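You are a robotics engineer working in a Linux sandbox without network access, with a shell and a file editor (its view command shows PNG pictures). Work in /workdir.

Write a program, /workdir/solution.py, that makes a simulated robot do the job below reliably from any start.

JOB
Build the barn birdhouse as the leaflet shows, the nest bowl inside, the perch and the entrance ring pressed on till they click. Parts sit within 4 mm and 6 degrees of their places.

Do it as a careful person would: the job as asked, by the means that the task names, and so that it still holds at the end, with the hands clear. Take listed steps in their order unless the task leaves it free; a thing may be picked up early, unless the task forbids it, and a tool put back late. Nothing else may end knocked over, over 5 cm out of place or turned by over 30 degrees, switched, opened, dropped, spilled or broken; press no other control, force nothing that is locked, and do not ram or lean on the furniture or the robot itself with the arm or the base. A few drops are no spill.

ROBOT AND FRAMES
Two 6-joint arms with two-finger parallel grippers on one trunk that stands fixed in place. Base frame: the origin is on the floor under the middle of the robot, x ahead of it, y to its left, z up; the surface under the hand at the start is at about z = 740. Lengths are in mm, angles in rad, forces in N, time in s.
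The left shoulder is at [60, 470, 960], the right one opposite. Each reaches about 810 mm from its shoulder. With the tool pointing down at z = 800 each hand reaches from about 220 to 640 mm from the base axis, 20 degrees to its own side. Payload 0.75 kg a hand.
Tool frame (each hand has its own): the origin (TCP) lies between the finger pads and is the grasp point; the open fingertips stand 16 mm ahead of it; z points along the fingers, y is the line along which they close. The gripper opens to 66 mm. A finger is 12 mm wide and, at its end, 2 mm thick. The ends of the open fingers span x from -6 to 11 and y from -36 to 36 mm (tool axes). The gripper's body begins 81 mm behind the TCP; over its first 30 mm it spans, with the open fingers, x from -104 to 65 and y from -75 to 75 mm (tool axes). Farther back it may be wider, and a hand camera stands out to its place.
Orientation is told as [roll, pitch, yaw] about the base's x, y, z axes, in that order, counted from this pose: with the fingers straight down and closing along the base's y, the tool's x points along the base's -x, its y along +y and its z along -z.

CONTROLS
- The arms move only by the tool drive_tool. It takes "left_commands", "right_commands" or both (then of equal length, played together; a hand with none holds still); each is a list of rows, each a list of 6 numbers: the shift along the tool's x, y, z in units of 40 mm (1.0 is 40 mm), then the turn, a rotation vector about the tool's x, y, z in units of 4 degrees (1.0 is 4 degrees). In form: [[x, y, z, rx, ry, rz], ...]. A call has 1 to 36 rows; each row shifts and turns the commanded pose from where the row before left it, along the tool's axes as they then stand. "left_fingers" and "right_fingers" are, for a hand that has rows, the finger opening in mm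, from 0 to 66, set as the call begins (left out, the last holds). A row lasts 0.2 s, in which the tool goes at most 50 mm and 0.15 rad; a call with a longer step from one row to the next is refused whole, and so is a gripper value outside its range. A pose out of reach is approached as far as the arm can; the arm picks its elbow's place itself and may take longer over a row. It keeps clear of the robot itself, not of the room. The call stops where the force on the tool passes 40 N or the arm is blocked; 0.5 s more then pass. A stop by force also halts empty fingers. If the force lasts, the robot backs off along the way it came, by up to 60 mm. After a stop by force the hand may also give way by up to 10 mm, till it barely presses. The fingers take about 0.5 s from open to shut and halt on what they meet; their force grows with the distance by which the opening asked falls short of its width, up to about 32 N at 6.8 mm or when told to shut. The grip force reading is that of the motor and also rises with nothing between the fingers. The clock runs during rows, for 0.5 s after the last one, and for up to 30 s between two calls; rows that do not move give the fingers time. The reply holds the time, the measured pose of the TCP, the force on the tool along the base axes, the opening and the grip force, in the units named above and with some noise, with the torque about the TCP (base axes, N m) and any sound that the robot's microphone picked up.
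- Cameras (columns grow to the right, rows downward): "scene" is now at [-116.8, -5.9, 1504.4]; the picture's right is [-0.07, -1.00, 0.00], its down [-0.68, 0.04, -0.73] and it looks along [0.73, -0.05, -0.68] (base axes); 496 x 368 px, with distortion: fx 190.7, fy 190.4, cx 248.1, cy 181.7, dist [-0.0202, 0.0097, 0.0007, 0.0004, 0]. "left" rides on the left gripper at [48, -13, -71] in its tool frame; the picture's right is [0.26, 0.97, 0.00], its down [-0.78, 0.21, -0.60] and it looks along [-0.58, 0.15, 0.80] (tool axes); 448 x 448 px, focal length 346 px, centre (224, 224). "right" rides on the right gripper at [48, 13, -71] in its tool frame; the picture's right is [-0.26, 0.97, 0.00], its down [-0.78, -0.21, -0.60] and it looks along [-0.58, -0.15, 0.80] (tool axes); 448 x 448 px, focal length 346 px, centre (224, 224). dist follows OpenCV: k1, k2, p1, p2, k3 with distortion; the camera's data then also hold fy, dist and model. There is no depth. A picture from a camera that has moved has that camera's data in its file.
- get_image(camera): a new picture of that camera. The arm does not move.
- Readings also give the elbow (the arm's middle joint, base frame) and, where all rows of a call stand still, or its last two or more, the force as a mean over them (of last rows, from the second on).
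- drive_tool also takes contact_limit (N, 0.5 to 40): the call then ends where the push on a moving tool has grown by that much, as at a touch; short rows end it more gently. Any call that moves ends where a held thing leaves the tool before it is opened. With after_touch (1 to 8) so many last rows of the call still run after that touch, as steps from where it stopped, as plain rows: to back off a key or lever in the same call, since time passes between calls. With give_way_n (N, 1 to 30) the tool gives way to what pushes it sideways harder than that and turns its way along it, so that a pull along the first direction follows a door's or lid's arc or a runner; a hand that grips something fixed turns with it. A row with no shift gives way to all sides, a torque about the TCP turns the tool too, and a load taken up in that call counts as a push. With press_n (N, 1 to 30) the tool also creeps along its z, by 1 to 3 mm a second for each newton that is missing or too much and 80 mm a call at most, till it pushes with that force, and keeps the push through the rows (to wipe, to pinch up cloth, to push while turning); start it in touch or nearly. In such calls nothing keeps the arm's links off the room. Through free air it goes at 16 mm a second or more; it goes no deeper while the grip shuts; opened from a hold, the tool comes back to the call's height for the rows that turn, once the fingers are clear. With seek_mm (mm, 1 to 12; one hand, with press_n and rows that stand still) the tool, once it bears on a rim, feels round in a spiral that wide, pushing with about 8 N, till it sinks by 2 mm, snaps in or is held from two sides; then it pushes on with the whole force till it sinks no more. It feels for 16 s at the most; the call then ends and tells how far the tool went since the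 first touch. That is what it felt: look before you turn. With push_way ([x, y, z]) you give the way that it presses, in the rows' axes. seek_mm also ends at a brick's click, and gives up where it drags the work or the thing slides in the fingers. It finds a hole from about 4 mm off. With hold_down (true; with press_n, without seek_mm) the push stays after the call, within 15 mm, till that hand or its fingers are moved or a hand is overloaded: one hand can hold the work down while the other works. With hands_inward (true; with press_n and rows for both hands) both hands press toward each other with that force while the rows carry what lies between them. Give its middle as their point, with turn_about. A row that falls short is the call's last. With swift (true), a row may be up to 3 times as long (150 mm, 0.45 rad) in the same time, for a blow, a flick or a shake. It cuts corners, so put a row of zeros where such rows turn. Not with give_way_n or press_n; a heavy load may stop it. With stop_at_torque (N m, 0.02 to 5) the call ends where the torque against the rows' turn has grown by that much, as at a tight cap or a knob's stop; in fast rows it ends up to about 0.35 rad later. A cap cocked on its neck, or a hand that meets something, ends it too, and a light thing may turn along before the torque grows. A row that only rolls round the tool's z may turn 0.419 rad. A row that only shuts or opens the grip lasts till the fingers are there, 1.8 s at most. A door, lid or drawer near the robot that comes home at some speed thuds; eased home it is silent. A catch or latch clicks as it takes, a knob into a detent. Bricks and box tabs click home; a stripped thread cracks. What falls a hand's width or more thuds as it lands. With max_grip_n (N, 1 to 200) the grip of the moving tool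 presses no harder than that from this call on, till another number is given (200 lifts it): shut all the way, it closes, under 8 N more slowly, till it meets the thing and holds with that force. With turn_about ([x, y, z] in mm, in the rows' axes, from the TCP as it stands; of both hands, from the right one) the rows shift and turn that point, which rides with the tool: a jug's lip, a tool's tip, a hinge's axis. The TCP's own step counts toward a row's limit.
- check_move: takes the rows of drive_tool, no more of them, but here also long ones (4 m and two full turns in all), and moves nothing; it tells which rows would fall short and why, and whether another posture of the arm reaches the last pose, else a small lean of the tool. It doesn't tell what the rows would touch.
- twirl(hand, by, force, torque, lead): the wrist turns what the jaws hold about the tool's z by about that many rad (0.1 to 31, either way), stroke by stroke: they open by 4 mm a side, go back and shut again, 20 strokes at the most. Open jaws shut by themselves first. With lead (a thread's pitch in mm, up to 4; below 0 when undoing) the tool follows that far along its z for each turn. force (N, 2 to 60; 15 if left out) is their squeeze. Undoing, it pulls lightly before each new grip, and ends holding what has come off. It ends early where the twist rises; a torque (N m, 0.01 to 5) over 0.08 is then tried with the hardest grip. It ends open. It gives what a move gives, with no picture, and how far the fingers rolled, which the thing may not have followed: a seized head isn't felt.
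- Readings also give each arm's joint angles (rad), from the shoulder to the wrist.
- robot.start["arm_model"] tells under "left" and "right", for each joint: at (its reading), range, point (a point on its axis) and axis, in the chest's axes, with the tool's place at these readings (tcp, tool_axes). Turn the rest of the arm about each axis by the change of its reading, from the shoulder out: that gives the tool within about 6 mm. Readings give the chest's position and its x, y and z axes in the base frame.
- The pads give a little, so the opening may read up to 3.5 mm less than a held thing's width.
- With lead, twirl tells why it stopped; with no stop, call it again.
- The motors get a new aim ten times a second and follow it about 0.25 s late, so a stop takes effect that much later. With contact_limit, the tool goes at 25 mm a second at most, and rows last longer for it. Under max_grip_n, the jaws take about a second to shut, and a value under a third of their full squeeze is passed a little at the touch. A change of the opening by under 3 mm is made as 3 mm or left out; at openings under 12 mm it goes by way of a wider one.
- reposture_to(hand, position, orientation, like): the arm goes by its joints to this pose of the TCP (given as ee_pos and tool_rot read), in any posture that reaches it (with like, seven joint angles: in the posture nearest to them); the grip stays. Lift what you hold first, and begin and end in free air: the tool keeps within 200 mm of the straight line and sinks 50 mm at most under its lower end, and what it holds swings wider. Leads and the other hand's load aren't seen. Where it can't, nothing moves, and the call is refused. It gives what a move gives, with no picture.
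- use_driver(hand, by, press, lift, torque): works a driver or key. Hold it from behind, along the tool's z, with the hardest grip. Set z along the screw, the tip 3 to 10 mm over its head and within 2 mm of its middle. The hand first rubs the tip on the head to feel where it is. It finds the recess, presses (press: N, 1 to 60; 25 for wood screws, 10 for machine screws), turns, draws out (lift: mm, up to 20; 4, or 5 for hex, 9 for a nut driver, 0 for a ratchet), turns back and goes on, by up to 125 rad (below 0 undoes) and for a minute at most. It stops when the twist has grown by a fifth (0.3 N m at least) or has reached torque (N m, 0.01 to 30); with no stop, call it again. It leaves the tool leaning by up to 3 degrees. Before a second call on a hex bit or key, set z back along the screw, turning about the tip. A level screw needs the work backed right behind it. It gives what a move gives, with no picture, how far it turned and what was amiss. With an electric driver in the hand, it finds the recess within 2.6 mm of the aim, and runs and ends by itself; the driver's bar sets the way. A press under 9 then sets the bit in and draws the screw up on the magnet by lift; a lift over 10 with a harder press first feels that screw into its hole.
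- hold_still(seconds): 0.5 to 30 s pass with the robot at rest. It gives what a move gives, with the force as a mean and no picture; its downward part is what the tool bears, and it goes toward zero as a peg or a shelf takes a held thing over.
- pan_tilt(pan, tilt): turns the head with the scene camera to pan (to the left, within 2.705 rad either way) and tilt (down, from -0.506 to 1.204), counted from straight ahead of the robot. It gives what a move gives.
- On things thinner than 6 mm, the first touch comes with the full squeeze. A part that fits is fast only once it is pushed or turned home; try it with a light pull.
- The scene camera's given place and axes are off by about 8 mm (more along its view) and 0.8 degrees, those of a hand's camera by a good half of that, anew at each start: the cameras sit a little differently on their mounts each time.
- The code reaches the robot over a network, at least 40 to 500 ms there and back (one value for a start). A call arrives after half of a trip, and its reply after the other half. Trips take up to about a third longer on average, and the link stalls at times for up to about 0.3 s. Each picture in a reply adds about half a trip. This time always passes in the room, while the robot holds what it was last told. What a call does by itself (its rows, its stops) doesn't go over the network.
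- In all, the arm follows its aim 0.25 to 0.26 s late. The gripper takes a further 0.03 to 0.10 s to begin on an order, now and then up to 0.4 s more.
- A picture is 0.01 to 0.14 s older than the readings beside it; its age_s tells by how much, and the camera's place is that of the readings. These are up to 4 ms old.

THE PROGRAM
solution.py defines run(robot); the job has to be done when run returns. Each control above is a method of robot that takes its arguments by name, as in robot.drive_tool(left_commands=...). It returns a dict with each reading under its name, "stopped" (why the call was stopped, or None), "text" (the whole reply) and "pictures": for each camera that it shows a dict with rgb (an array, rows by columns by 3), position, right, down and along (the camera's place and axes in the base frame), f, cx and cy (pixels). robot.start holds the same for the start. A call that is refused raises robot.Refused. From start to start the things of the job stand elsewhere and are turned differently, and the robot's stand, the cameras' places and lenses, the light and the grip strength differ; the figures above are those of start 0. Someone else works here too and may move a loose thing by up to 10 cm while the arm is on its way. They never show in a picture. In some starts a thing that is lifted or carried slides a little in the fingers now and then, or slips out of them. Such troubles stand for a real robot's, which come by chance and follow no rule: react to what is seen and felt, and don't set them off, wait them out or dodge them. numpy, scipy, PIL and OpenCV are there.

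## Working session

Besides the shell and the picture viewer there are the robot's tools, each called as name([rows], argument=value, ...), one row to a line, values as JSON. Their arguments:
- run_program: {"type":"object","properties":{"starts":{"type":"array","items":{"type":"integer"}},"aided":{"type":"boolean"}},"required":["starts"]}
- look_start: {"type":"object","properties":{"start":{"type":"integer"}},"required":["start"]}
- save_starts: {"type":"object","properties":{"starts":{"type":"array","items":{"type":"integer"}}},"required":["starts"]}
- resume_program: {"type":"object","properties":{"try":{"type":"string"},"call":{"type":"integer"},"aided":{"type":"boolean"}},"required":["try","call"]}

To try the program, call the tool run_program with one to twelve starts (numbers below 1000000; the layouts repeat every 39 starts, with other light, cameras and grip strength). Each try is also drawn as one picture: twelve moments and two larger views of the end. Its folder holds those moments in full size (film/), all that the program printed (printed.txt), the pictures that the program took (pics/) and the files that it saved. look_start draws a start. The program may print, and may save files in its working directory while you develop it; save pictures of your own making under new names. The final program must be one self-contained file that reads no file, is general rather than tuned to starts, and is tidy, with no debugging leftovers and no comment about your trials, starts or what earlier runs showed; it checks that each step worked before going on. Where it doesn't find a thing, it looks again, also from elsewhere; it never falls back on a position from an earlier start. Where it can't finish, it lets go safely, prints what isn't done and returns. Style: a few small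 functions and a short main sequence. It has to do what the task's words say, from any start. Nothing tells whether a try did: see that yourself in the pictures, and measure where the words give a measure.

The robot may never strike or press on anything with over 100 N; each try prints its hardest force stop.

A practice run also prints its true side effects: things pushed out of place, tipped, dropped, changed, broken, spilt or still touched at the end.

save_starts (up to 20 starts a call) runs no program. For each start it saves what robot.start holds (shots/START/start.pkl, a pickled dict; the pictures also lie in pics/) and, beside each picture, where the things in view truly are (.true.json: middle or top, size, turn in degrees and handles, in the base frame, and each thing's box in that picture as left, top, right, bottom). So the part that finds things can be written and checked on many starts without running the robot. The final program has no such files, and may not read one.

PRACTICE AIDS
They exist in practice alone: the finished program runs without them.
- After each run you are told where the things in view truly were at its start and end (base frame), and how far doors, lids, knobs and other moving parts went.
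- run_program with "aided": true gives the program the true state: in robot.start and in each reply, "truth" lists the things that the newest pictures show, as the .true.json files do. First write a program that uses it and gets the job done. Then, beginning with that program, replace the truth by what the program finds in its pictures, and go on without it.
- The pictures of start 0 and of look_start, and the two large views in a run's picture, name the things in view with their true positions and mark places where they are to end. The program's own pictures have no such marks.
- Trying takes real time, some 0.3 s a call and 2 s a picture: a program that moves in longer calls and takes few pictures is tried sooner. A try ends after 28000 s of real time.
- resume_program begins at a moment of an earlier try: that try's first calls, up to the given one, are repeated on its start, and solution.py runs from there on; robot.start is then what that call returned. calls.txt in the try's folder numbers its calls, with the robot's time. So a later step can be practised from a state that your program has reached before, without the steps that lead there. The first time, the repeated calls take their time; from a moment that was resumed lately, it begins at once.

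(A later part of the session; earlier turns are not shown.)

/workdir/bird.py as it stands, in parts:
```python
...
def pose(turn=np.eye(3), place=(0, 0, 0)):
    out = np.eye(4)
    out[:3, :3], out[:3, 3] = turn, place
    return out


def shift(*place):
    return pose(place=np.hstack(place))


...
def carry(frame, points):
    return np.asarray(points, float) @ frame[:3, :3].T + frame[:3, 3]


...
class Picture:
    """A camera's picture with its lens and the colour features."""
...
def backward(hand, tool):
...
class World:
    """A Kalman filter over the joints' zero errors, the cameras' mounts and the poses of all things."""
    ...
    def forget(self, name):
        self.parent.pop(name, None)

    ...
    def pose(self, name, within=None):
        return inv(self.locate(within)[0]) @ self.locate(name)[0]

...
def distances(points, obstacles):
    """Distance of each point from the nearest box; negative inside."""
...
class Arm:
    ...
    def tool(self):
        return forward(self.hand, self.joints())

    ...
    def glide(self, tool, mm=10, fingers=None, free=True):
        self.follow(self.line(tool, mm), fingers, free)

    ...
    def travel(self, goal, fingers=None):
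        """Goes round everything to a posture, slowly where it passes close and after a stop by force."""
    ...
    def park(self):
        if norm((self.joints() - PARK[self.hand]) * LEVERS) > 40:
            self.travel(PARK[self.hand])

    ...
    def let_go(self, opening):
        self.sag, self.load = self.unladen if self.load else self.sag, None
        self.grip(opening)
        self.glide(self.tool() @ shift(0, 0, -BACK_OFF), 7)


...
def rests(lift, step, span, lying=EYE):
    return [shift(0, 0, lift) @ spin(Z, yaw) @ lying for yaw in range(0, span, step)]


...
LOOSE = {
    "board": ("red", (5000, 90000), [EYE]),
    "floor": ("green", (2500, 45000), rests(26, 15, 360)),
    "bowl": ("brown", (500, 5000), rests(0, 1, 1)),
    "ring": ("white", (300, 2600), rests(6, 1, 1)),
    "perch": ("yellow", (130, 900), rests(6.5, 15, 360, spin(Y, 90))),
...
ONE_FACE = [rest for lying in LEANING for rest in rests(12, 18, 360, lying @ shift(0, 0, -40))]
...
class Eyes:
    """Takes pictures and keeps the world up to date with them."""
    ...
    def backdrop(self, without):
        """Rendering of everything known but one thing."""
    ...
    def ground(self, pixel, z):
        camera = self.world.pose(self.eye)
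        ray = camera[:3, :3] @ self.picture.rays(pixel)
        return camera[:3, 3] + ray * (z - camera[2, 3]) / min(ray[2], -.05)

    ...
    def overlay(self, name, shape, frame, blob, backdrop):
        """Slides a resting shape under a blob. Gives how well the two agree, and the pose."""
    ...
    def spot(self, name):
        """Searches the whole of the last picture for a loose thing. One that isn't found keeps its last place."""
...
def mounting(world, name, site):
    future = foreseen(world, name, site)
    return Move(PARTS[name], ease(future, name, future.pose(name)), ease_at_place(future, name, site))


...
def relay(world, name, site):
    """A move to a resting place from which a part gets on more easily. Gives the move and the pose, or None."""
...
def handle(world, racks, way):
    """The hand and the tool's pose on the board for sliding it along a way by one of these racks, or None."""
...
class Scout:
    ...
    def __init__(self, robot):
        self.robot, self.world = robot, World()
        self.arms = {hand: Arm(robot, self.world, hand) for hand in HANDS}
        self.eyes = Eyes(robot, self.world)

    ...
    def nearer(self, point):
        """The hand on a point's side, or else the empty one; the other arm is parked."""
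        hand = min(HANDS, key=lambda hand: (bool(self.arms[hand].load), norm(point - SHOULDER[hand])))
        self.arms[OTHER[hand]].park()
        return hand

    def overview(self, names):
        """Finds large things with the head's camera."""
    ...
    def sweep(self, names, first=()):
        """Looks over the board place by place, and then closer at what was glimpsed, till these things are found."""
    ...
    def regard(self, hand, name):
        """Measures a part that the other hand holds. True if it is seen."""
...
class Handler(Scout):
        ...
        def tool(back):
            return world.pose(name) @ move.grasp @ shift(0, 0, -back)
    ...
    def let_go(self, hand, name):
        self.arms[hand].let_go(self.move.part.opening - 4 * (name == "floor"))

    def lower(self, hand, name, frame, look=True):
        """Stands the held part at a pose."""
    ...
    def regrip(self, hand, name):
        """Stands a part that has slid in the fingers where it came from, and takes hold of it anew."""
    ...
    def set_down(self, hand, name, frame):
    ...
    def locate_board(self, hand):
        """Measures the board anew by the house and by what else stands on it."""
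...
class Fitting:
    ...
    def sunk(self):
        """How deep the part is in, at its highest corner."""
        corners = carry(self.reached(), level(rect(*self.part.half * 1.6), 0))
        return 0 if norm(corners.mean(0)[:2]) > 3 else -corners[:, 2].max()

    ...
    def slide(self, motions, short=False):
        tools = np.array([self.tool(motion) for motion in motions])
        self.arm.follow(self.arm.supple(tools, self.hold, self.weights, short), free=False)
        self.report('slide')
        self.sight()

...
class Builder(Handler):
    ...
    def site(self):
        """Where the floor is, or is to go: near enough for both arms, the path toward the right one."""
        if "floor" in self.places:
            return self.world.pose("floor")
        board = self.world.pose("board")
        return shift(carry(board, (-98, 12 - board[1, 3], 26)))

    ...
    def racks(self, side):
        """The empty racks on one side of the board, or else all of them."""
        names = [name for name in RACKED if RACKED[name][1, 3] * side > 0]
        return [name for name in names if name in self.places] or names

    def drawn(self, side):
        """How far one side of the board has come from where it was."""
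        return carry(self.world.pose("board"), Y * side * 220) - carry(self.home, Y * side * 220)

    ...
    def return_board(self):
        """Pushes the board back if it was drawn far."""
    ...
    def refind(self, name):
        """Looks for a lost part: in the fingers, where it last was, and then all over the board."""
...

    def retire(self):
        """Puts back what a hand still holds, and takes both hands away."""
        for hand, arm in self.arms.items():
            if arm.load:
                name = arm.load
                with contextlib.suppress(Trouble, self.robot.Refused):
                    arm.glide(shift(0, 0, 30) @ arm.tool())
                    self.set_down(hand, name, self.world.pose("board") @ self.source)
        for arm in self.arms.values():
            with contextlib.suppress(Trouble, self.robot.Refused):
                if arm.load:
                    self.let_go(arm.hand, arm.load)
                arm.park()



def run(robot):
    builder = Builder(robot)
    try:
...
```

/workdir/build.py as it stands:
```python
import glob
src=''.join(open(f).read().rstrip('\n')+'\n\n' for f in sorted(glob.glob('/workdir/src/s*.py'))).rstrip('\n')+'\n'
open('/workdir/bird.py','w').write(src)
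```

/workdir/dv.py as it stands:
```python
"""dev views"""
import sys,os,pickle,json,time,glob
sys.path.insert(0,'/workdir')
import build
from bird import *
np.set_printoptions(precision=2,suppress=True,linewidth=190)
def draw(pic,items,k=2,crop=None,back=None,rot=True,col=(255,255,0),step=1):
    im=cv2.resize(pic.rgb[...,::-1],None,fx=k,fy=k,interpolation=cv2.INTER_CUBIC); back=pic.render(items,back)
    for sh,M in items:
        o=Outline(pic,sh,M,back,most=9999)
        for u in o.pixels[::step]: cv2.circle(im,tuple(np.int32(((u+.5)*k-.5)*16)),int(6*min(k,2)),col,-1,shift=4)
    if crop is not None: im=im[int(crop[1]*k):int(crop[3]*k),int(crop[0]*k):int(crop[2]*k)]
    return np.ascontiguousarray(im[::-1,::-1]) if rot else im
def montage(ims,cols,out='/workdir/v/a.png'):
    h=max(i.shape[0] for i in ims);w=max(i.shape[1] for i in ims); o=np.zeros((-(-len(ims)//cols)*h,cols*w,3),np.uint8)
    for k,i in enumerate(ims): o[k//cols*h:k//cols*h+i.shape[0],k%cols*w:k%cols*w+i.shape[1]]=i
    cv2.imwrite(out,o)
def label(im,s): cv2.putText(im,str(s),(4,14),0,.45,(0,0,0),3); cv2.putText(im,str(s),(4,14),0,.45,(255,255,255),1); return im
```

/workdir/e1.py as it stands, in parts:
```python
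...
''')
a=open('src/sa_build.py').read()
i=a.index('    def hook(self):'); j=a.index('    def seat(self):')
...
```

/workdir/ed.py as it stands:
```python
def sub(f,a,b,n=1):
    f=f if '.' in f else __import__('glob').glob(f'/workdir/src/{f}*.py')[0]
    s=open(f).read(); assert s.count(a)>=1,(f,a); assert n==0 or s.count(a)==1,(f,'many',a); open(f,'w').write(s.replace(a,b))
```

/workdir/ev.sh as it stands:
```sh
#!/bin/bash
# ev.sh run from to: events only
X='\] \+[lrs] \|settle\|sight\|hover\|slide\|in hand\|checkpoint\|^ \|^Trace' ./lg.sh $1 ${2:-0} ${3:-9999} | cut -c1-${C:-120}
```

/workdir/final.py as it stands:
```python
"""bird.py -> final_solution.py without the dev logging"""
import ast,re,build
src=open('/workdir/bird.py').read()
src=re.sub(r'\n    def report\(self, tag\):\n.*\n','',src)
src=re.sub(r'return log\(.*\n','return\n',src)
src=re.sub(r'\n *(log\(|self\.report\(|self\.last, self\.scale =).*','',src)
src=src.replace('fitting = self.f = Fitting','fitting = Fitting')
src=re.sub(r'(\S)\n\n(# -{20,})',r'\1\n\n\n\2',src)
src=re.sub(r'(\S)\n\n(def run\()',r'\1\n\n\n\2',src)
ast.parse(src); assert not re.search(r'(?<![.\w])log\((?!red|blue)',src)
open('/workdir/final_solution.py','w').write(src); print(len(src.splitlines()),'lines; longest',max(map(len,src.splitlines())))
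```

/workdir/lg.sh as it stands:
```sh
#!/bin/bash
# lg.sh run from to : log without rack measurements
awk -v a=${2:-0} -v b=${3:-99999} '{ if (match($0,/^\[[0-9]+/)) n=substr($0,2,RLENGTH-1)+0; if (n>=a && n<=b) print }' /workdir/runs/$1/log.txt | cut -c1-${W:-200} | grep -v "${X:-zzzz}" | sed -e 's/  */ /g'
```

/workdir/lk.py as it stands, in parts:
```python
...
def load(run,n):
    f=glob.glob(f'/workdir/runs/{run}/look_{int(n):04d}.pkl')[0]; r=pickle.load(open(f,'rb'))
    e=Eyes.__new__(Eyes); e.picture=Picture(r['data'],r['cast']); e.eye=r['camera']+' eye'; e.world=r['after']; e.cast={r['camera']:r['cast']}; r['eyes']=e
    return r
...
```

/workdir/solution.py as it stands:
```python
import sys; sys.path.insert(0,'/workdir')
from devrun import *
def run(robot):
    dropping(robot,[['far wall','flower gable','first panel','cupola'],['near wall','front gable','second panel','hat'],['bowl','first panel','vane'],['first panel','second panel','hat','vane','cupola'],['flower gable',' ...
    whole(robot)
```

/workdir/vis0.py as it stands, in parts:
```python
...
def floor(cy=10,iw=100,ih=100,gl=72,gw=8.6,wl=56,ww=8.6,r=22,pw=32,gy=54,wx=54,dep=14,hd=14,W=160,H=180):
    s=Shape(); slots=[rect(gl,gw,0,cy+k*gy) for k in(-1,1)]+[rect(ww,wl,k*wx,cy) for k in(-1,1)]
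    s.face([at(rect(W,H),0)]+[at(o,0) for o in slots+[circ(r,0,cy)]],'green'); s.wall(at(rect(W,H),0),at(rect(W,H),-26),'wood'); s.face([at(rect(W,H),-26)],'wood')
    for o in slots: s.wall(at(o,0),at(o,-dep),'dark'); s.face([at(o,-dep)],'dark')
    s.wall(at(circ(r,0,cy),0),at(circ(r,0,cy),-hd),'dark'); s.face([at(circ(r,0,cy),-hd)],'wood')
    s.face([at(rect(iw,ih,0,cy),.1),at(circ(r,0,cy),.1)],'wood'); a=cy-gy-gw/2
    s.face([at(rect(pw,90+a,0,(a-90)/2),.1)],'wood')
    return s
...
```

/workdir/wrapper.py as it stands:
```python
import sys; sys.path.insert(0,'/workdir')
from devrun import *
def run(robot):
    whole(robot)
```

```bash
cd /workdir && cat src/s5_world.py; sed -n 1,40p src/s3_vision.py
```

```text
# ---------------------------------------------------------------- what is where

JOINT_DOUBT = np.array([.015, .008, .01, .035, .03, .035])
TRUNK = [(shift(-60, 0, 805), np.array([230, 600, 35]))] + [
    (shift(*SHOULDER[hand][:2], 920), np.array([75, 75, 90])) for hand in HANDS]


class World:
    """A Kalman filter over the joints' zero errors, the cameras' mounts and the poses of all things."""

    def __init__(self):
        names = [*HANDS, "left eye", "right eye", "scene eye", *SHAPES]
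        self.slot = {name: slice(6 * i, 6 * i + 6) for i, name in enumerate(names)}
        self.state, self.cover = np.zeros(6 * len(names)), np.zeros((6 * len(names),) * 2)
        self.parent, self.base, self.read, self.opening, self.blocked = {}, {}, {}, {}, []
        for hand in HANDS:
            self.cover[self.slot[hand], self.slot[hand]] = np.diag(JOINT_DOUBT ** 2)

    def put(self, name, parent, frame, cover, twist=0):
        slot = self.slot[name]
        self.parent[name], self.base[name], self.state[slot] = parent, frame, twist
        self.cover[slot] = self.cover[:, slot] = 0
        self.cover[slot, slot] = cover

    def loosen(self, name, cover):
        self.cover[self.slot[name], self.slot[name]] += cover

    def slack(self, name):
        """How a thing may have slid: in the fingers, in its seat or on the board."""
        holder = self.parent[name]
        if holder in HANDS:
            move, cover = adjoint(self.pose(holder, name) @ shift(PAD)), spread((1, .2, 1), (1.5, 2, .6))
        elif "wall" in name or "gable" in name or holder == "board" and name in RACKED:
            move, cover = adjoint(shift(0, 0, SHAPES[name].boxes[:, 0, 2].min() + 8)), spread(.3, (1, .4, .3))
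        else:
            move = adjoint(pose(self.pose(name, holder)[:3, :3].T))
            cover = spread((.35, 1, .35), .6) if holder == "floor" else spread((1, 1, .1), (.1, .1, .8))
        return move @ cover @ move.T

    def slacken(self, name, scale=1):
        """Allows for a small slide since the last look; a mounted part stays near its seat."""
        if self.parent[name] == "floor":
            for values in (self.state, self.cover, self.cover.T):
                values[self.slot[name]] *= .8
        self.loosen(name, self.slack(name) * scale ** 2)

    def tried(self, tools):
        """Which of these tool poses are near one that was tried in vain."""
        misses = [norm((tools - vain)[..., :3, :] * [60, 60, 60, 1], axis=(-2, -1)) for vain in self.blocked]
        return np.min([np.full(tools.shape[:-2], np.inf), *misses], 0) < 22

    def forget(self, name):
        self.parent.pop(name, None)

    def known(self):
        return [name for name in SHAPES if name in self.parent and self.parent[name] in (None, *HANDS, *self.parent)]

    def joints(self, hand):
        return self.read[hand] + self.state[self.slot[hand]]

    def shape(self, name):
        return fingers_shape(self.opening[name]) if name in HANDS else SHAPES[name]

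    def locate(self, name):
        """The pose in the base frame, and how it moves with the state."""
        slope = np.zeros((6, len(self.state)))
        if name is None:
            return EYE, slope
        if name in HANDS:
            slope[:, self.slot[name]] = screws(name, self.joints(name))
            return forward(name, self.joints(name)), slope
        frame, slope = self.locate(self.parent[name])
        frame = frame @ self.base[name] @ to_pose(self.state[self.slot[name]])
        slope[:, self.slot[name]] = adjoint(frame)
        return frame, slope

    def pose(self, name, within=None):
        return inv(self.locate(within)[0]) @ self.locate(name)[0]

    def relate(self, name, within):
        (frame, slope), (outer, outer_slope) = self.locate(name), self.locate(within)
        return inv(outer) @ frame, adjoint(inv(frame)) @ (slope - outer_slope)

    def doubt(self, name, within):
        slope = self.relate(name, within)[1]
        return slope @ self.cover @ slope.T + spread(.12, .07)

    def fuse(self, name, eye, fit):
        start = self.state.copy()
        for _ in range(3):
            frame, slope = self.relate(name, eye)
            miss = to_twist(inv(frame) @ fit.frame) + slope @ (self.state - start)
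            gain = self.cover @ slope.T @ inv(np.eye(6) + fit.matrix @ self.doubt(name, eye))
            self.state = start + gain @ (fit.matrix @ miss + fit.vector)
        self.cover -= gain @ fit.matrix @ slope @ self.cover
        self.cover = (self.cover + self.cover.T) / 2

    def obstacles(self, ignore=(), ground=True):
        """Inverse poses and half sizes of all boxes, with or without the table and the board's top."""
        boxes = list(TRUNK)
        for name in self.known():
            if name not in ignore:
                frame = self.pose(name)
                boxes += [(frame @ shift(box.mean(0)), (box[1] - box[0]) / 2)
                          for box in SHAPES[name].boxes[2 * (name == "board" and not ground):]]
        return inv(np.array([frame for frame, _ in boxes])), np.array([half for _, half in boxes])


def distances(points, obstacles):
    """Distance of each point from the nearest box; negative inside."""
    frames, halves = obstacles
    flat = points.reshape(-1, 3).astype(np.float32)
    out = np.inf
    for frame, half in zip(frames.astype(np.float32), halves.astype(np.float32)):
        beyond = np.abs(flat @ frame[:3, :3].T + frame[:3, 3]) - half
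        outside = np.maximum(beyond, 0)
        inside = np.minimum(np.maximum(np.maximum(beyond[:, 0], beyond[:, 1]), beyond[:, 2]), 0)
        out = np.minimum(out, np.sqrt(np.einsum("ij,ij->i", outside, outside)) + inside)
    return out.reshape(points.shape[:-1])


class Room:
    """The free space for one arm, with the other arm and all things as they stand."""

    def __init__(self, world, hand, ignore=(), rival=None):
        self.hand, other = hand, OTHER[hand]
        self.obstacles = world.obstacles(ignore)
        centres, radii = spheres(other, np.array([world.joints(other) if rival is None else rival]), world.opening[other])
        self.rival = centres[0], np.maximum(radii, 5)

    def free(self, points):
        centres, radii = self.rival
        apart = cdist(points.reshape(-1, 3), centres)
        apart -= radii
        return np.minimum(distances(points, self.obstacles), apart.min(1).reshape(points.shape[:-1]))

    def clearance(self, joints, opening, load=None, nimble=1):
        """Least clearance of the arm and of the points that it carries, for each row of joint angles.

        That of the fingers, which need less, counts nimble times."""
        joints = np.atleast_2d(joints)
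        centres, radii = spheres(self.hand, joints, opening)
        if load is not None:
            tools = forward(self.hand, joints)
            centres = np.concatenate([centres, load @ tools[:, :3, :3].transpose(0, 2, 1) + tools[:, None, :3, 3]], 1)
            radii = np.r_[radii, np.zeros(len(load))]
        return ((self.free(centres) - radii) * np.where(radii > 0, 1, nimble)).min(1)

# ---------------------------------------------------------------- pictures

# Mean and spread of a paint's log brightness, log(red / green) and log(blue / green) on a face that looks up.
PAINTS = {
    "any": ((4.7, .17, -.25), (.8, .4, .4)),
    "board": ((4.85, .21, -.28), (.27, .045, .05)),
    "table": ((5.15, .15, -.26), (.25, .045, .06)),
    "wood": ((5.12, .19, -.33), (.32, .06, .08)),
    "white": ((5.36, .05, -.1), (.32, .05, .06)),
    "red": ((4.75, 1.05, -.33), (.35, .28, .16)),
    "green": ((4.65, -.49, -.74), (.33, .16, .18)),
    "teal": ((4.75, -.7, .02), (.33, .28, .11)),
    "deep": ((4.05, -.95, .06), (.4, .5, .15)),
    "yellow": ((4.92, .31, -1.08), (.33, .14, .3)),
    "ochre": ((4.2, .35, -.9), (.45, .2, .4)),
    "brown": ((4.48, .32, -.4), (.3, .09, .12)),
    "lining": ((4.3, .21, -.19), (.33, .07, .09)),
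    "navy": ((4.38, .02, .05), (.33, .08, .12)),
    "shade": ((4.42, -.05, -.41), (.4, .3, .14)),
    "black": ((4.15, .05, -.07), (.38, .06, .08)),
}
PAINT = {name: i for i, name in enumerate(PAINTS)}
MEAN, SPREAD = np.array(list(PAINTS.values()), np.float32).transpose(1, 0, 2)
PLAIN = np.array([PAINT[paint] for paint in "any board table white green teal yellow navy lining".split()]
                 + [PAINT[paint] + .5 for paint in "wood red teal yellow brown black".split()])
SIDELONG = np.float32([-.6, .08, -.09])


def expected(paint):
    """A paint's colour. The paint number's fraction grows as its face turns away from the light."""
    whole = np.asarray(paint).astype(int)
    return MEAN[whole] + SIDELONG * np.float32(2 * (paint - whole))[..., None]


def likeness(tint, paint):
    return np.exp(-.25 * (((tint - expected(paint)) / SPREAD[np.asarray(paint).astype(int)]) ** 2).sum(-1))


class Picture:
```

```bash
cd /workdir && grep -n "DROPPED\|TROUBLE\|raising\|passing\|  !!" runs/038_start198/log.txt | cut -c1-170; tail -32 runs/038_start198/log.txt | grep -v "^    [a-z^]" | cut -c1-150; for s in 211 228 196 205; do echo == $s; grep "DROPPED\|TROUBLE\|raising\|passing\|  !!" runs/038_start$s/log.txt | cut -c1-130; done
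```

```text
194:[145 372s] DROPPED far wall
195:[145 372s] TROUBLE the far wall is not where it was
213:[155 401s] raising far wall left 11.0 z [ 0.52  0.36 -0.77]
221:[165 424s] passing 1 (np.float64(6.282819262685489), 0, array([-0.84,  0.43,  0.95, -0.32,  1.4 ,  0.72]))
272:[208 508s] TROUBLE the near wall is not where it was
343:[260 591s] DROPPED flower gable
344:[260 591s] TROUBLE the flower gable is not where it was
345:[262 594s]   !! drive_tool stopped in row 3 (left hand): the held thing left the tool; the commanded pose is now the measured one None time: 594.5 | left_ee_pos: [633
354:    log('DROPPED',name); raise Lost(name)
    ~~~~~~~~^^^^^^
  File "/workdir/devrun.py", line 97, in fit2
                         ^^^^^^^^^^^^^^^^
bird.Lost: the flower gable is not where it was

During handling of the above exception, another exception occurred:

Traceback (most recent call last):
  File "/workdir/devrun.py", line 81, in whole
  File "/workdir/bird.py", line 2225, in mount
  File "/workdir/bird.py", line 2193, in refind
  File "/workdir/bird.py", line 1736, in lower
  File "/workdir/bird.py", line 940, in glide
  File "/workdir/bird.py", line 904, in follow
  File "/workdir/bird.py", line 882, in send
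bird.Trouble: the left arm was stopped

== 211
[109 270s] DROPPED far wall
[109 270s] TROUBLE the far wall is not where it was
[143 378s] raising far wall left -1.1 z [ 0.44  0.02 -0.9 ]
[158 413s] passing 1 (np.float64(7.764848975544147), 0, array([-0.76,  0.32,  1.4 , -0.67,  0.72, -1.2 ]))
[248 562s] DROPPED flower gable
[248 562s] TROUBLE the flower gable is not where it was
[252 567s] raising flower gable left -0.5 z [ 0.32 -0.23 -0.92]
[269 600s] raising flower gable left -0.5 z [ 0.32 -0.23 -0.92]
[280 619s] raising flower gable left -0.4 z [ 0.32 -0.23 -0.92]
[291 639s] raising flower gable left -0.4 z [ 0.32 -0.23 -0.92]
[302 660s] raising flower gable left -0.4 z [ 0.32 -0.23 -0.92]
[313 680s] raising flower gable left -0.4 z [ 0.32 -0.23 -0.92]
[313 680s] TROUBLE the left arm finds no free way
[313 680s] raising flower gable left -0.4 z [ 0.32 -0.23 -0.92]
[313 680s] TROUBLE the left arm finds no free way
[313 680s] raising flower gable left -0.4 z [ 0.32 -0.23 -0.92]
[313 680s] TROUBLE the left arm finds no free way
[313 680s] raising flower gable left -0.4 z [ 0.32 -0.23 -0.92]
[313 680s] TROUBLE the left arm finds no free way
[313 680s] raising flower gable left -0.4 z [ 0.32 -0.23 -0.92]
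[313 680s] TROUBLE the left arm finds no free way
== 228
[130 312s] DROPPED far wall
[130 312s] TROUBLE the far wall is not where it was
[134 317s] raising far wall left 0.6 z [ 0.04  0.3  -0.95]
[144 337s] passing 2 (np.float64(7.135547268495765), -1, array([-0.71,  0.46,  1.03, -0.64,  1.36,  1.17]))
[238 498s] DROPPED flower gable
[238 498s] TROUBLE the flower gable is not where it was
[247 514s] raising flower gable left 11.9 z [-0.13 -0.11 -0.99]
[256 534s] passing 14 (np.float64(6.148495387702301), -13, array([-0.83,  0.4 ,  1.09, -0.67,  1.43, -0.29]))
[455 887s]   !! drive_tool None snap time: 886.6 | left_ee_pos: [254.1, 421.8, 1066.4] | left_tool_rot: [0.016, -0.216, -0.277] | 
[486 949s]   !! drive_tool None snap time: 949.4 | left_ee_pos: [342.9, -45.4, 888.3] | left_tool_rot: [0.028, -0.628, -0.031] | l
[538 1049s] DROPPED first panel
[538 1049s] TROUBLE the first panel is not where it was
[540 1055s] TROUBLE the right arm finds no free way
[540 1055s] TROUBLE the right arm finds no free way
[540 1055s] TROUBLE the right arm finds no free way
[540 1055s] TROUBLE the right arm finds no free way
[540 1055s] TROUBLE the right arm finds no free way
== 196
[311 709s]   !! drive_tool None snap time: 708.8 | left_ee_pos: [249.4, 418.8, 1059.6] | left_tool_rot: [-0.042, -0.171, -0.175] |
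[344 782s]   !! drive_tool None snap time: 781.8 | left_ee_pos: [347.4, -36.0, 882.3] | left_tool_rot: [-0.004, -0.586, 0.105] | l
[395 890s] DROPPED first panel
[395 890s] TROUBLE the first panel is not where it was
[399 897s] raising first panel right 12.0 z [-0.01 -0.02 -1.  ]
[409 918s] passing 3 (np.float64(6.40124387676228), -2, array([ 0.65,  0.82,  0.69,  0.9 ,  1.52, -0.39]))
[463 1027s] DROPPED second panel
[463 1027s] TROUBLE the second panel is not where it was
[494 1111s] TROUBLE the second panel is not where it was
[525 1212s] TROUBLE the second panel is not where it was
[552 1296s] TROUBLE the second panel is not where it was
[580 1383s] TROUBLE the second panel is not where it was
[608 1471s] TROUBLE the second panel is not where it was
== 205
[303 632s]   !! drive_tool None snap time: 632.1 | left_ee_pos: [262.0, 420.7, 1065.7] | left_tool_rot: [0.035, -0.23, -0.271] | l
[338 705s]   !! drive_tool None snap time: 704.8 | left_ee_pos: [383.2, -60.4, 891.3] | left_tool_rot: [-0.002, -0.66, -0.042] | l
[404 831s] DROPPED first panel
[404 831s] TROUBLE the first panel is not where it was
[408 836s] raising first panel right 11.1 z [-0.2  -0.01 -0.98]
[417 856s] TROUBLE the fingers missed the first panel
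[417 856s] raising first panel right 10.8 z [-0.22 -0.   -0.98]
[426 866s] passing 6 (np.float64(7.251287037421019), -5, array([0.71, 0.52, 1.05, 0.69, 1.45, 0.67]))
[478 954s] DROPPED second panel
[478 954s] TROUBLE the second panel is not where it was
[494 1001s] raising second panel right 10.3 z [ 0.05  0.02 -1.  ]
[508 1026s] TROUBLE the way to the second panel is blocked
[508 1026s] raising second panel right 3.7 z [ 0.04  0.01 -1.  ]
[511 1037s] TROUBLE the second panel is not where it was
[513 1040s] raising second panel right 2.5 z [ 0.01  0.01 -1.  ]
[527 1064s] TROUBLE the way to the second panel is blocked
[527 1064s] raising second panel right 1.5 z [ 0. -0. -1.]
[541 1084s] TROUBLE the way to the second panel is blocked
[541 1084s] raising second panel left -0.4 z [ 0.02 -0.01 -1.  ]
[543 1095s] TROUBLE the left arm does not reach that far
```

```bash
cd /workdir && for s in 211 228; do echo == $s; grep -A14 "^Traceback" runs/038_start$s/log.txt | grep "File\|Trouble" | cut -c1-150; done; ./ev.sh 038_start228 536 545 | head -20; ./ev.sh 038_start211 250 313 | grep -v "haul" | head -30
```

```text
== 211
== 228
[538 1049s] DROPPED first panel
[538 1049s] TROUBLE the first panel is not where it was
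[540 1055s] TROUBLE the right arm finds no free way
[540 1055s] TROUBLE the right arm finds no free way
[540 1055s] TROUBLE the right arm finds no free way
[540 1055s] TROUBLE the right arm finds no free way
[540 1055s] TROUBLE the right arm finds no free way
[540 1055s] Traceback (most recent call last):
bird.Trouble: the right arm finds no free way

[252 567s] spot score flower gable 0.93
[252 567s] plan flower gable right -15.0 z [ 0.77 -0. -0.64]
[252 567s] raising flower gable left -0.5 z [ 0.32 -0.23 -0.92]
[252 567s] handle (np.float64(14.0), 14, 'left')
[252 567s] relay hat left 11.653496483055592 [318.42 230.9 746.93]
[259 586s] gripped hat 24.9 [ 0.01 -0.31 -0.69 0.31 -0.45 0.21]
[266 596s] set down [-0.48 0.3 -0.32 -0.16 0.08 0.03]
[269 600s] plan flower gable right -15.0 z [ 0.77 -0. -0.64]
[269 600s] raising flower gable left -0.5 z [ 0.32 -0.23 -0.92]
[269 600s] handle (np.float64(14.0), 14, 'left')
[276 612s] board moved [-25.37 2.89 -0. ] 3.005243099020525
[280 619s] board [441.84 -17.95 745.87 0.23 -0.11 1.45]
[280 619s] plan flower gable right -15.0 z [ 0.77 -0. -0.64]
[280 619s] raising flower gable left -0.4 z [ 0.32 -0.23 -0.92]
[280 619s] handle (np.float64(14.0), 14, 'left')
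[287 632s] board moved [-26.19 1.1 -0. ] 3.082860824288005
[291 639s] board [426.75 -17.45 745.84 0.24 -0.14 3.38]
[291 639s] plan flower gable right -15.0 z [ 0.77 -0. -0.64]
[291 639s] raising flower gable left -0.4 z [ 0.32 -0.23 -0.92]
[291 639s] handle (np.float64(14.0), 14, 'left')
[298 653s] board moved [-26.15 1.08 -0. ] 3.0817319156119822
[302 660s] board [412.57 -16.96 746.01 0.2 -0.14 5.44]
[302 660s] plan flower gable right -15.0 z [ 0.77 -0. -0.64]
[302 660s] raising flower gable left -0.4 z [ 0.32 -0.23 -0.92]
[302 660s] handle (np.float64(14.0), 14, 'left')
[309 673s] board moved [-26.79 0.12 0. ] 3.154986224196301
[313 680s] board [398.59 -16.99 745.89 0.22 -0.18 7.63]
[313 680s] plan flower gable right -15.0 z [ 0.77 -0. -0.64]
[313 680s] raising flower gable left -0.4 z [ 0.32 -0.23 -0.92]
[313 680s] TROUBLE the left arm finds no free way
```

```bash
cd /workdir && tail -30 runs/038_start228/log.txt | grep "File\|Trouble\|\] " | cut -c1-150; ./lg.sh 038_start228 538 540 | head -12; python lk.py 038_start228 539 540 c=2; ./lg.sh 038_start198 200 216 | cut -c1-150
```

```text
  File "/workdir/bird.py", line 2216, in mount
  File "/workdir/bird.py", line 2170, in advance
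    self.fit(name) if self.move.part is PARTS[name] else self.pass_on(name, self.site())
  File "/workdir/devrun.py", line 98, in fit2
  File "/workdir/bird.py", line 2144, in fit
  File "/workdir/bird.py", line 1953, in approach
  File "/workdir/bird.py", line 964, in travel
  File "/workdir/bird.py", line 838, in route
  File "/workdir/bird.py", line 838, in route
  File "/workdir/bird.py", line 839, in route
    raise Trouble(f"the {room.hand} arm finds no free way")
bird.Trouble: the right arm finds no free way
[543 1072s]     r first panel: ok q0.69 f0.70 n220 s1.9 d4.0/2.0
[545 1075s]       settle 1 [ 0.03 -0.04 -0.18 -0.08  0.05  0.09] -0.9
[546 1078s] set down [ 0.01  0.87  0.15  0.4   0.18 -0.1 ]
[549 1082s]     r first panel: ok q0.80 f0.72 n201 s1.3 d4.4/3.0
[538 1049s] DROPPED first panel
[538 1049s] TROUBLE the first panel is not where it was
[540 1055s] l first panel: ok q0.89 f0.87 n198 s3.5 d21.0/1.1 x2
[540 1055s] TROUBLE the right arm finds no free way
[540 1055s] TROUBLE the right arm finds no free way
[540 1055s] TROUBLE the right arm finds no free way
[540 1055s] TROUBLE the right arm finds no free way
[540 1055s] TROUBLE the right arm finds no free way
[540 1055s] Traceback (most recent call last):
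 File "/workdir/devrun.py", line 81, in whole
 b.mount(name); checkpoint(b,name)
 ~~~~~~~^^^^^^
[200 491s] l floor: ok q0.66 f0.70 n221 s0.5 d0.2/0.1
[200 491s] l far wall: ok q0.81 f0.78 n319 s1.2 d1.3/0.6
[201 491s] r floor: ok q0.79 f0.80 n201 s1.0 d0.1/0.1
[201 491s] r far wall: ok q0.41 f0.72 n280 s2.4 d1.0/0.6
[201 491s] sight [ 0.42 -0.62 -12.35 -0.17 -0.31 0.13] 12.3
[204 496s] l floor: ok q0.71 f0.72 n221 s0.4 d0.1/0.1
[204 496s] l far wall: ok q0.84 f0.80 n310 s1.1 d1.4/0.4
[205 496s] r floor: ok q0.73 f0.73 n252 s2.3 d0.5/0.1
[205 496s] r far wall: ok q0.34 f0.58 n195 s1.3 d0.5/0.1
[205 496s] sight [ 0.42 -0.66 -12.94 0.06 -0.01 -0.18] 12.9
[205 496s] splay False
[205 496s] off far wall 0.9 0.2
[205 496s] == checkpoint far wall
[205 496s] plan near wall left 10.7 z [ 0.64 -0. -0.77]
[208 508s] l near wall: NO q0.09 f0.03 n188 s4.3 d0.8/2.0
[208 508s] TROUBLE the near wall is not where it was
[210 510s] l floor: ok q0.71 f0.75 n272 s1.0 d0.2/0.0
[210 510s] l bowl: ok q0.30 f0.57 n66 s1.7 d0.6/0.1
[210 510s] l flower gable: ok q0.71 f0.78 n129 s1.4 d0.3/0.1
[210 510s] l front gable: ok q0.67 f0.71 n196 s2.5 d0.4/0.2
[210 510s] l beam: ok q0.51 f0.52 n215 s1.0 d0.2/0.1
[210 510s] l cupola: ok q0.66 f0.75 n158 s2.0 d0.6/0.7
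[210 510s] l hat: ok q0.66 f0.71 n253 s0.7 d0.1/0.1
[210 510s] spot score near wall 0.88
[210 510s] l spot near wall: [536. 154. 755.] yaw -90 (0.3s)
[210 510s] plan near wall left 10.7 z [ 0.64 -0. -0.77]
[212 513s] l near wall: ok q0.78 f0.68 n189 s4.1 d7.1/3.8 x3
[214 515s] l near wall: ok q0.40 f0.60 n185 s1.7 d0.9/0.6
[216 519s] settle 1 [ 3.37 1.24 3.51 -0.55 -0.11 -0.36] 4.2Traceback (most recent call last):
  File "/workdir/lk.py", line 26, in <module>
    plain=a.endswith('!'); a=a.rstrip('!'); n,_,c=a.partition('@'); r=load(run,n)
                                                                      ~~~~^^^^^^^
  File "/workdir/lk.py", line 4, in load
    f=glob.glob(f'/workdir/runs/{run}/look_{int(n):04d}.pkl')[0]; r=pickle.load(open(f,'rb'))
      ~~~~~~~~~~~~~~~~~~~~~~~~~~~~~~~~~~~~~~~~~~~~~~~~~~~~~~~^^^
IndexError: list index out of range
```

```bash
cd /workdir && cp -r src src_c12 && cat > e4.py <<'E'
from ed import sub
sub('sa','''        arm.travel(backward(hand, tool(BACK_OFF)), part.opening)
        for back in (26, 17)''','''        world.blocked.append(tool(0))
        arm.travel(backward(hand, tool(BACK_OFF)), part.opening)
        world.blocked.pop()
        for back in (26, 17)''')
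sub('sa','''        for radius, beyond in ((0, 1), (1, 2), (1.8, 4), (2.5, 6)):
            if self.sunk() > depth - 1.6 - .8 * (self.name in ROOF):
                return
''','''        for radius, beyond in ((0, 1), (1, 2), (1.8, 4), (2.5, 6)):
            if self.sunk() > depth - (2.4 if self.name in ROOF else radius * .9 if self.name == "perch" else 1.6):
                return
''')
sub('sa','''        hold = norm(self.drawn(side)) < 70 and handle(self.world, self.racks(side), -X * mm)
''','''        helps = self.world.parent[name] == "board" and norm(self.drawn(side)) < 70
        hold = helps and handle(self.world, self.racks(side), -X * mm)
''')
sub('sa','''        world = self.world
        for hand, arm in self.arms.items():
            if arm.load == name:
                if world.opening[hand] > 3 and self.regard(OTHER[hand], name):
                    return
                if world.opening[hand] > 3:
                    self.lower(hand, name, world.pose("board") @ self.source, look=False)
                self.let_go(hand, name)
        if name == "floor":
            hand = self.nearer(world.pose(name)[:3, 3])
            with contextlib.suppress(Trouble):
                return self.locate_board(hand)
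            self.overview([name])
            return self.locate_board(hand)
        last = [world.pose(name)[:3, 3]] if name in world.parent else []
        if name in FALLEN and world.parent.get(name) in (*HANDS, "floor"):
            self.eyes.traits[name] = FALLEN[name]
''','''        world, holder = self.world, self.world.parent.get(name)
        if holder in HANDS:
            if world.opening[holder] > 3 and self.regard(OTHER[holder], name):
                return
            with contextlib.suppress(Trouble):
                if world.opening[holder] > 3:
                    self.lower(holder, name, world.pose("board") @ self.source, look=False)
            with contextlib.suppress(Trouble):
                self.let_go(holder, name)
        if name == "floor":
            hand = self.nearer(world.pose(name)[:3, 3])
            with contextlib.suppress(Trouble):
                return self.locate_board(hand)
            self.overview([name])
            return self.locate_board(hand)
        last = [world.pose(name)[:3, 3]] if name in world.parent else []
        if holder in (*HANDS, "floor"):
            self.eyes.fallen.add(name)
''')
sub('sa','''    def mount(self, name):
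''','''    def recover(self, name, trouble, afresh):
        """Finds what is lost, or starts afresh with a held part that makes no headway."""
        if isinstance(trouble, Lost):
            self.refind(trouble.name)
        elif afresh and self.world.parent[name] in HANDS and self.move.part is PARTS[name]:
            self.oriented.discard(name)
            self.arms[OTHER[self.move.hand]].park()
            self.regrip(self.move.hand, name)
            if name in LOOSE:
                self.sweep(SMALL, [self.site()[:3, 3]])

    def mount(self, name):
''')
sub('sa','''                if isinstance(trouble, Lost):
                    self.refind(trouble.name)
                elif name in LOOSE and self.world.parent[name] in HANDS and troubles % 2 == 0:
                    self.oriented.discard(name)
                    self.regrip(self.move.hand, name)
                    self.sweep(SMALL, [self.site()[:3, 3]])
        raise''','''                with contextlib.suppress(Trouble):
                    self.recover(name, trouble, troubles % 2 == 0)
        raise''')
sub('sa','''        for arm in self.arms.values():
            with contextlib.suppress(Trouble, self.robot.Refused):
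                if arm.load:
                    self.let_go(arm.hand, arm.load)
                arm.park()''','''        for arm in self.arms.values():
            with contextlib.suppress(Trouble, self.robot.Refused):
                if arm.load:
                    self.let_go(arm.hand, arm.load)
                arm.park()''')
sub('s7','''        self.robot, self.world, self.traits = robot, world, FALLEN | LOOSE
''','''        self.robot, self.world, self.fallen = robot, world, set()
''')
sub('s7','''    def blobs(self, name, backdrop):
        """Patches of a thing's paint that nothing known accounts for."""
        paint, (least, most), _ = self.traits[name]
        taken = cv2.dilate(np.uint8(backdrop[1] >= PAINT["white" if name in RACKED else "wood"]), np.ones((5, 5))) > 0
''','''    def traits(self, name):
        return (LOOSE | FALLEN if name in self.fallen else FALLEN | LOOSE)[name]

    def footing(self, name, point):
        """How high over the board a thing rests at a point: one that has fallen may lie on the floor."""
        onto = name in self.fallen and (np.abs(carry(inv(self.world.pose("floor")), point)[:2] + [0, 10]) < [80, 90]).all()
        return 26 * onto

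    def blobs(self, name, backdrop):
        """Patches of a thing's paint that nothing known accounts for."""
        paint, (least, most), _ = self.traits(name)
        lawn = (backdrop[1].astype(int) == PAINT["green"]) & (name in self.fallen)
        taken = (backdrop[1] >= PAINT["white" if name in {*RACKED, *self.fallen} else "wood"]) & ~lawn
        taken = cv2.dilate(np.uint8(taken), np.ones((5, 5))) > 0
''')
sub('s7','''            place = self.ground(np.argwhere(blob).mean(0)[::-1], BOARD + 15)
''','''            middle = np.argwhere(blob).mean(0)[::-1]
            place = self.ground(middle, BOARD + 15 + self.footing(name, self.ground(middle, BOARD + 35)))
''')
sub('s7','PAINT[self.traits[name][0]])','PAINT[self.traits(name)[0]])')
sub('s7','(self.traits[name][0] != "white")','(self.traits(name)[0] != "white")')
sub('s7','if self.traits[name][0] == "white"','if self.traits(name)[0] == "white"')
sub('s7','''                middle = shift(place[:2] - (name == "board") * np.array([80, 250]), BOARD)
                laid = [self.overlay(name, shape, middle @ rest, blob, backdrop) for rest in self.traits[name][2]]''','''                middle = shift(place - ((80, 250, 15) if name == "board" else (0, 0, 15)))
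                laid = [self.overlay(name, shape, middle @ rest, blob, backdrop) for rest in self.traits(name)[2]]''')
sub('s7','''2 if beyond.max() > -4 else 0
''','''2 if beyond.max() > -4 else 0
            drop = -self.footing(name, frame[:3, 3]) or drop
''')
sub('s7','''(.7, .7, None if drop else "board")''','''(.7, .7, None if drop > 0 else "board")''')
E
python e4.py; grep -n "traits" src/*.py; cat src/sb_main.py; grep -n "traits" *.py | grep -v "^bird\|^final_sol\|^e4" | head
```

```text
src/s7_eyes.py:111:    def traits(self, name):
src/s7_eyes.py:121:        paint, (least, most), _ = self.traits(name)
src/s7_eyes.py:143:            shown = (paints.astype(int) == PAINT[self.traits(name)[0]]) & (near > backdrop[0])
src/s7_eyes.py:144:            shown &= (paints % 1 < .25) | (self.traits(name)[0] != "white")
src/s7_eyes.py:174:                laid = [self.overlay(name, shape, middle @ rest, blob, backdrop) for rest in self.traits(name)[2]]
src/s7_eyes.py:204:        found = score > (.62 if self.traits(name)[0] == "white" else .5)


def run(robot):
    builder = Builder(robot)
    try:
        builder.survey()
        for name in PARTS:
            builder.mount(name)
        builder.return_board()
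        undone = builder.review()
    except (Trouble, robot.Refused) as trouble:
        print("Stopped:", trouble)
        undone = [name for name in PARTS if name not in builder.places]
    builder.retire()
    print("Not in place: " + ", ".join(undone) if undone else "The birdhouse is built.")
```

```bash
cd /workdir && cat > e4.py <<'E'
from ed import sub
s=open('src/sa_build.py').read()
i=s.index('    def retire(self):')
s=s[:i]+'''    def retire(self):
        """Puts back what a hand still holds, and the board, and takes both hands away."""
        regardless = contextlib.suppress(Trouble, self.robot.Refused)
        for hand, arm in self.arms.items():
            with regardless:
                if arm.load:
                    arm.glide(shift(0, 0, 30) @ arm.tool())
                    self.set_down(hand, arm.load, self.world.pose("board") @ self.source)
            with regardless:
                if arm.load:
                    self.let_go(hand, arm.load)
        with regardless:
            if self.home is not None:
                self.return_board()
        for arm in self.arms.values():
            with regardless:
                arm.park()
'''
open('src/sa_build.py','w').write(s)
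sub('s9','self.robot, self.world = robot, World()','self.robot, self.world, self.home = robot, World(), None')
E
python e4.py; python build.py; cat > t24.py <<'E'
# offline: respot a fallen part on saved looks
import sys,pickle,glob,time
import bird
from bird import *
bird.log=lambda *a: None
run,name=sys.argv[1],sys.argv[2]
for n in sys.argv[3:]:
    r=pickle.load(open(f'runs/{run}/look_{int(n):04d}.pkl','rb'))
    e=Eyes.__new__(Eyes); e.world=r['after']; e.fallen={name}; e.picture=Picture(r['data'],r['cast']); e.eye=r['camera']+' eye'
    e.world.forget(name); t=time.time()
    bl=[(round(a),p.round()) for a,p,_ in e.blobs(name,e.backdrop(name))]
    ok=e.spot(name); print(n,ok,bl,e.world.pose(name)[:3,3].round(1) if ok else '',round(time.time()-t,1))
    if ok and name in LOOSE:
        m=mounting(e.world,name,e.world.pose('floor')); print('  ease',m.hand,m.ease, (lambda r: r and (r[0].hand,r[0].ease))(relay(e.world,name,e.world.pose('floor'))))
E
python t24.py 038_start231 perch 439 441 444 447 449; ./lg.sh 038_start196 463 494 | grep "spot" | head -14; python lk.py 038_start196 465 467 c=2
```

```text
439 False [(343, array([374., -77., 787.]))]  0.8
441 False []  0.2
444 False []  0.2
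447 True [(452, array([371., -76., 787.]))] [372.3 -72.2 777.5] 0.8
  ease right 10.769131099388831 ('right', np.float64(10.326815001074701))
449 False []  0.2
[467 1032s] spot score second panel 0.41
[469 1036s] spot score second panel 0.24
[472 1047s] spot score second panel 0.15
[474 1050s] spot score second panel 0.15
[477 1061s] spot score second panel 0.15
[479 1065s] spot score second panel 0.45
[481 1068s] spot score second panel 0.15
[484 1081s] spot score second panel 0.15
[486 1084s] spot score second panel 0.15
[489 1093s] spot score second panel 0.34
[491 1098s] spot score second panel 0.25
[494 1111s] spot score second panel 0.15Traceback (most recent call last):
  File "/workdir/lk.py", line 26, in <module>
    plain=a.endswith('!'); a=a.rstrip('!'); n,_,c=a.partition('@'); r=load(run,n)
                                                                      ~~~~^^^^^^^
  File "/workdir/lk.py", line 4, in load
    f=glob.glob(f'/workdir/runs/{run}/look_{int(n):04d}.pkl')[0]; r=pickle.load(open(f,'rb'))
      ~~~~~~~~~~~~~~~~~~~~~~~~~~~~~~~~~~~~~~~~~~~~~~~~~~~~~~~^^^
IndexError: list index out of range
```

```bash
cd /workdir && python lk.py 038_start196 467 479 489 c=3; tail -12 runs/038_start196/printed.txt | cut -c1-200; ls runs/038_start196 | grep -v "look_\|ck_"
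```

```text
drops {'hat', 'second panel', 'vane', 'first panel', 'cupola'}
first panel: the first panel is not where it was
second panel: the second panel is not where it was
second panel: the second panel is not where it was
second panel: the second panel is not where it was
second panel: the second panel is not where it was
second panel: the second panel is not where it was
second panel: the second panel is not where it was
FAILED Lost('the second panel is not where it was')
calls.txt
film
film.png
log.txt
moves.txt
pics
printed.txt
solution.py
```

View /workdir/v/a.png

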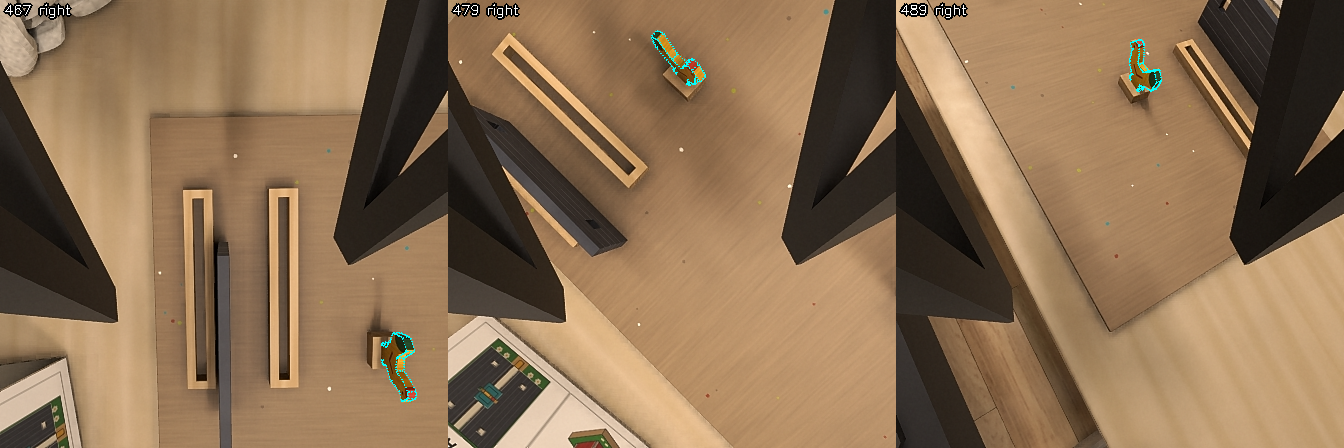

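```bash
cd /workdir && python - <<'E'
from ed import sub
sub('s7','("navy", (2000, 20000), ONE_FACE))','("navy", (2000, 20000), ONE_FACE + rests(37, 15, 180)))')
E
python build.py; python t24.py 038_start196 "second panel" 467 479 489 491; cp wrapper.py solution.py
python -c "
for s in range(234,274): print(s,s%39,end=' | ')"
```

```text
467 False []  0.2
479 False []  0.2
489 False []  0.2
491 False []  0.2
234 0 | 235 1 | 236 2 | 237 3 | 238 4 | 239 5 | 240 6 | 241 7 | 242 8 | 243 9 | 244 10 | 245 11 | 246 12 | 247 13 | 248 14 | 249 15 | 250 16 | 251 17 | 252 18 | 253 19 | 254 20 | 255 21 | 256 22 | 257 23 | 258 24 | 259 25 | 260 26 | 261 27 | 262 28 | 263 29 | 264 30 | 265 31 | 266 32 | 267 33 | 268 34 | 269 35 | 270 36 | 271 37 | 272 38 | 273 0 | 
```

```bash
cd /workdir && python - <<'E'
from ed import sub
sub('s7','''            if least < area < most and 190 < place[0] < 800 and -720 < place[1] < 560 and distances(place, furniture) > 0:
''','''            clear = distances(place + Z * 20 * (name in self.fallen), furniture) > 0
            if clear and least < area < most and 190 < place[0] < 800 and -720 < place[1] < 560:
''')
E
python build.py; python t24.py 038_start196 "second panel" 467 479 489 491; grep -n "def board_shape" -A28 src/s2_shapes.py
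```

```text
467 False []  0.2
479 False []  0.2
489 False []  0.2
491 False []  0.2
198:def board_shape():
199-    """The project board with its racks, the table under it and the leaflet behind it."""
200-    shape = Shape([(-999, -999, -99), (999, 999, -6)], [(-170, -400, -6), (170, 400, 0)])
201-    shape.face(rect(340, 800), 0, "board")
202-    for name, size in RACKS.items():
203-        x, y = RACKED[name][:2, 3]
204-        shape.prism(rect(*size, x, y), .03, 12, "wood")
205-        shape.boxes = np.r_[shape.boxes, [level(rect(*size, x, y), 0)[[0, 2]] + [[0, 0, 0], [0, 0, 12]]]]
206-    steps = [[(near + 28 * k, -20 - half, 67 * k - 6), (400, half - 20, 67 * k + 61)]
207-             for k in range(4) for near, half in ((200, 230), (218, 310))]
208-    shape.boxes = np.r_[shape.boxes, steps]
209-    return shape
210-
211-
212-def joined(frames):
213-    """One shape of several parts at these poses."""
214-    shape = Shape()
215-    for name, frame in frames.items():
216-        part = SHAPES[name]
217-        shape.faces += [([carry(frame, loop) for loop in loops], paint) for loops, paint in part.faces]
218-        shape.edges = np.r_[shape.edges, part.edges @ frame[:3, :3].T + np.outer([1, 0, 0], frame[:3, 3])]
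219-    return shape
220-
221-
222-BOARD = 746
223-RACKED = {name: shift(x, y, z) @ spin(Z, yaw) for name, x, y, z, yaw in [
224-    ("far wall", 30, 322, TAB, -90), ("near wall", 30, 178, TAB, -90),
225-    ("flower gable", 130, 325, TAB, -90), ("front gable", 130, 180, TAB, -90),
226-    ("first panel", 60, -255, 37, -90), ("second panel", 130, -255, 37, -90), ("vane", -25, -202, 12.7, 90)]}
```

```bash
cd /workdir && python - <<'E'
from ed import sub
sub('s7','ONE_FACE + rests(37, 15, 180)))','ONE_FACE))')
E
python build.py; python final.py; python -m pyflakes final_solution.py 2>&1 | head; cat solution.py
```

```text
2267 lines; longest 132
python3.13: No module named pyflakes
import sys; sys.path.insert(0,'/workdir')
from devrun import *
def run(robot):
    whole(robot)
```

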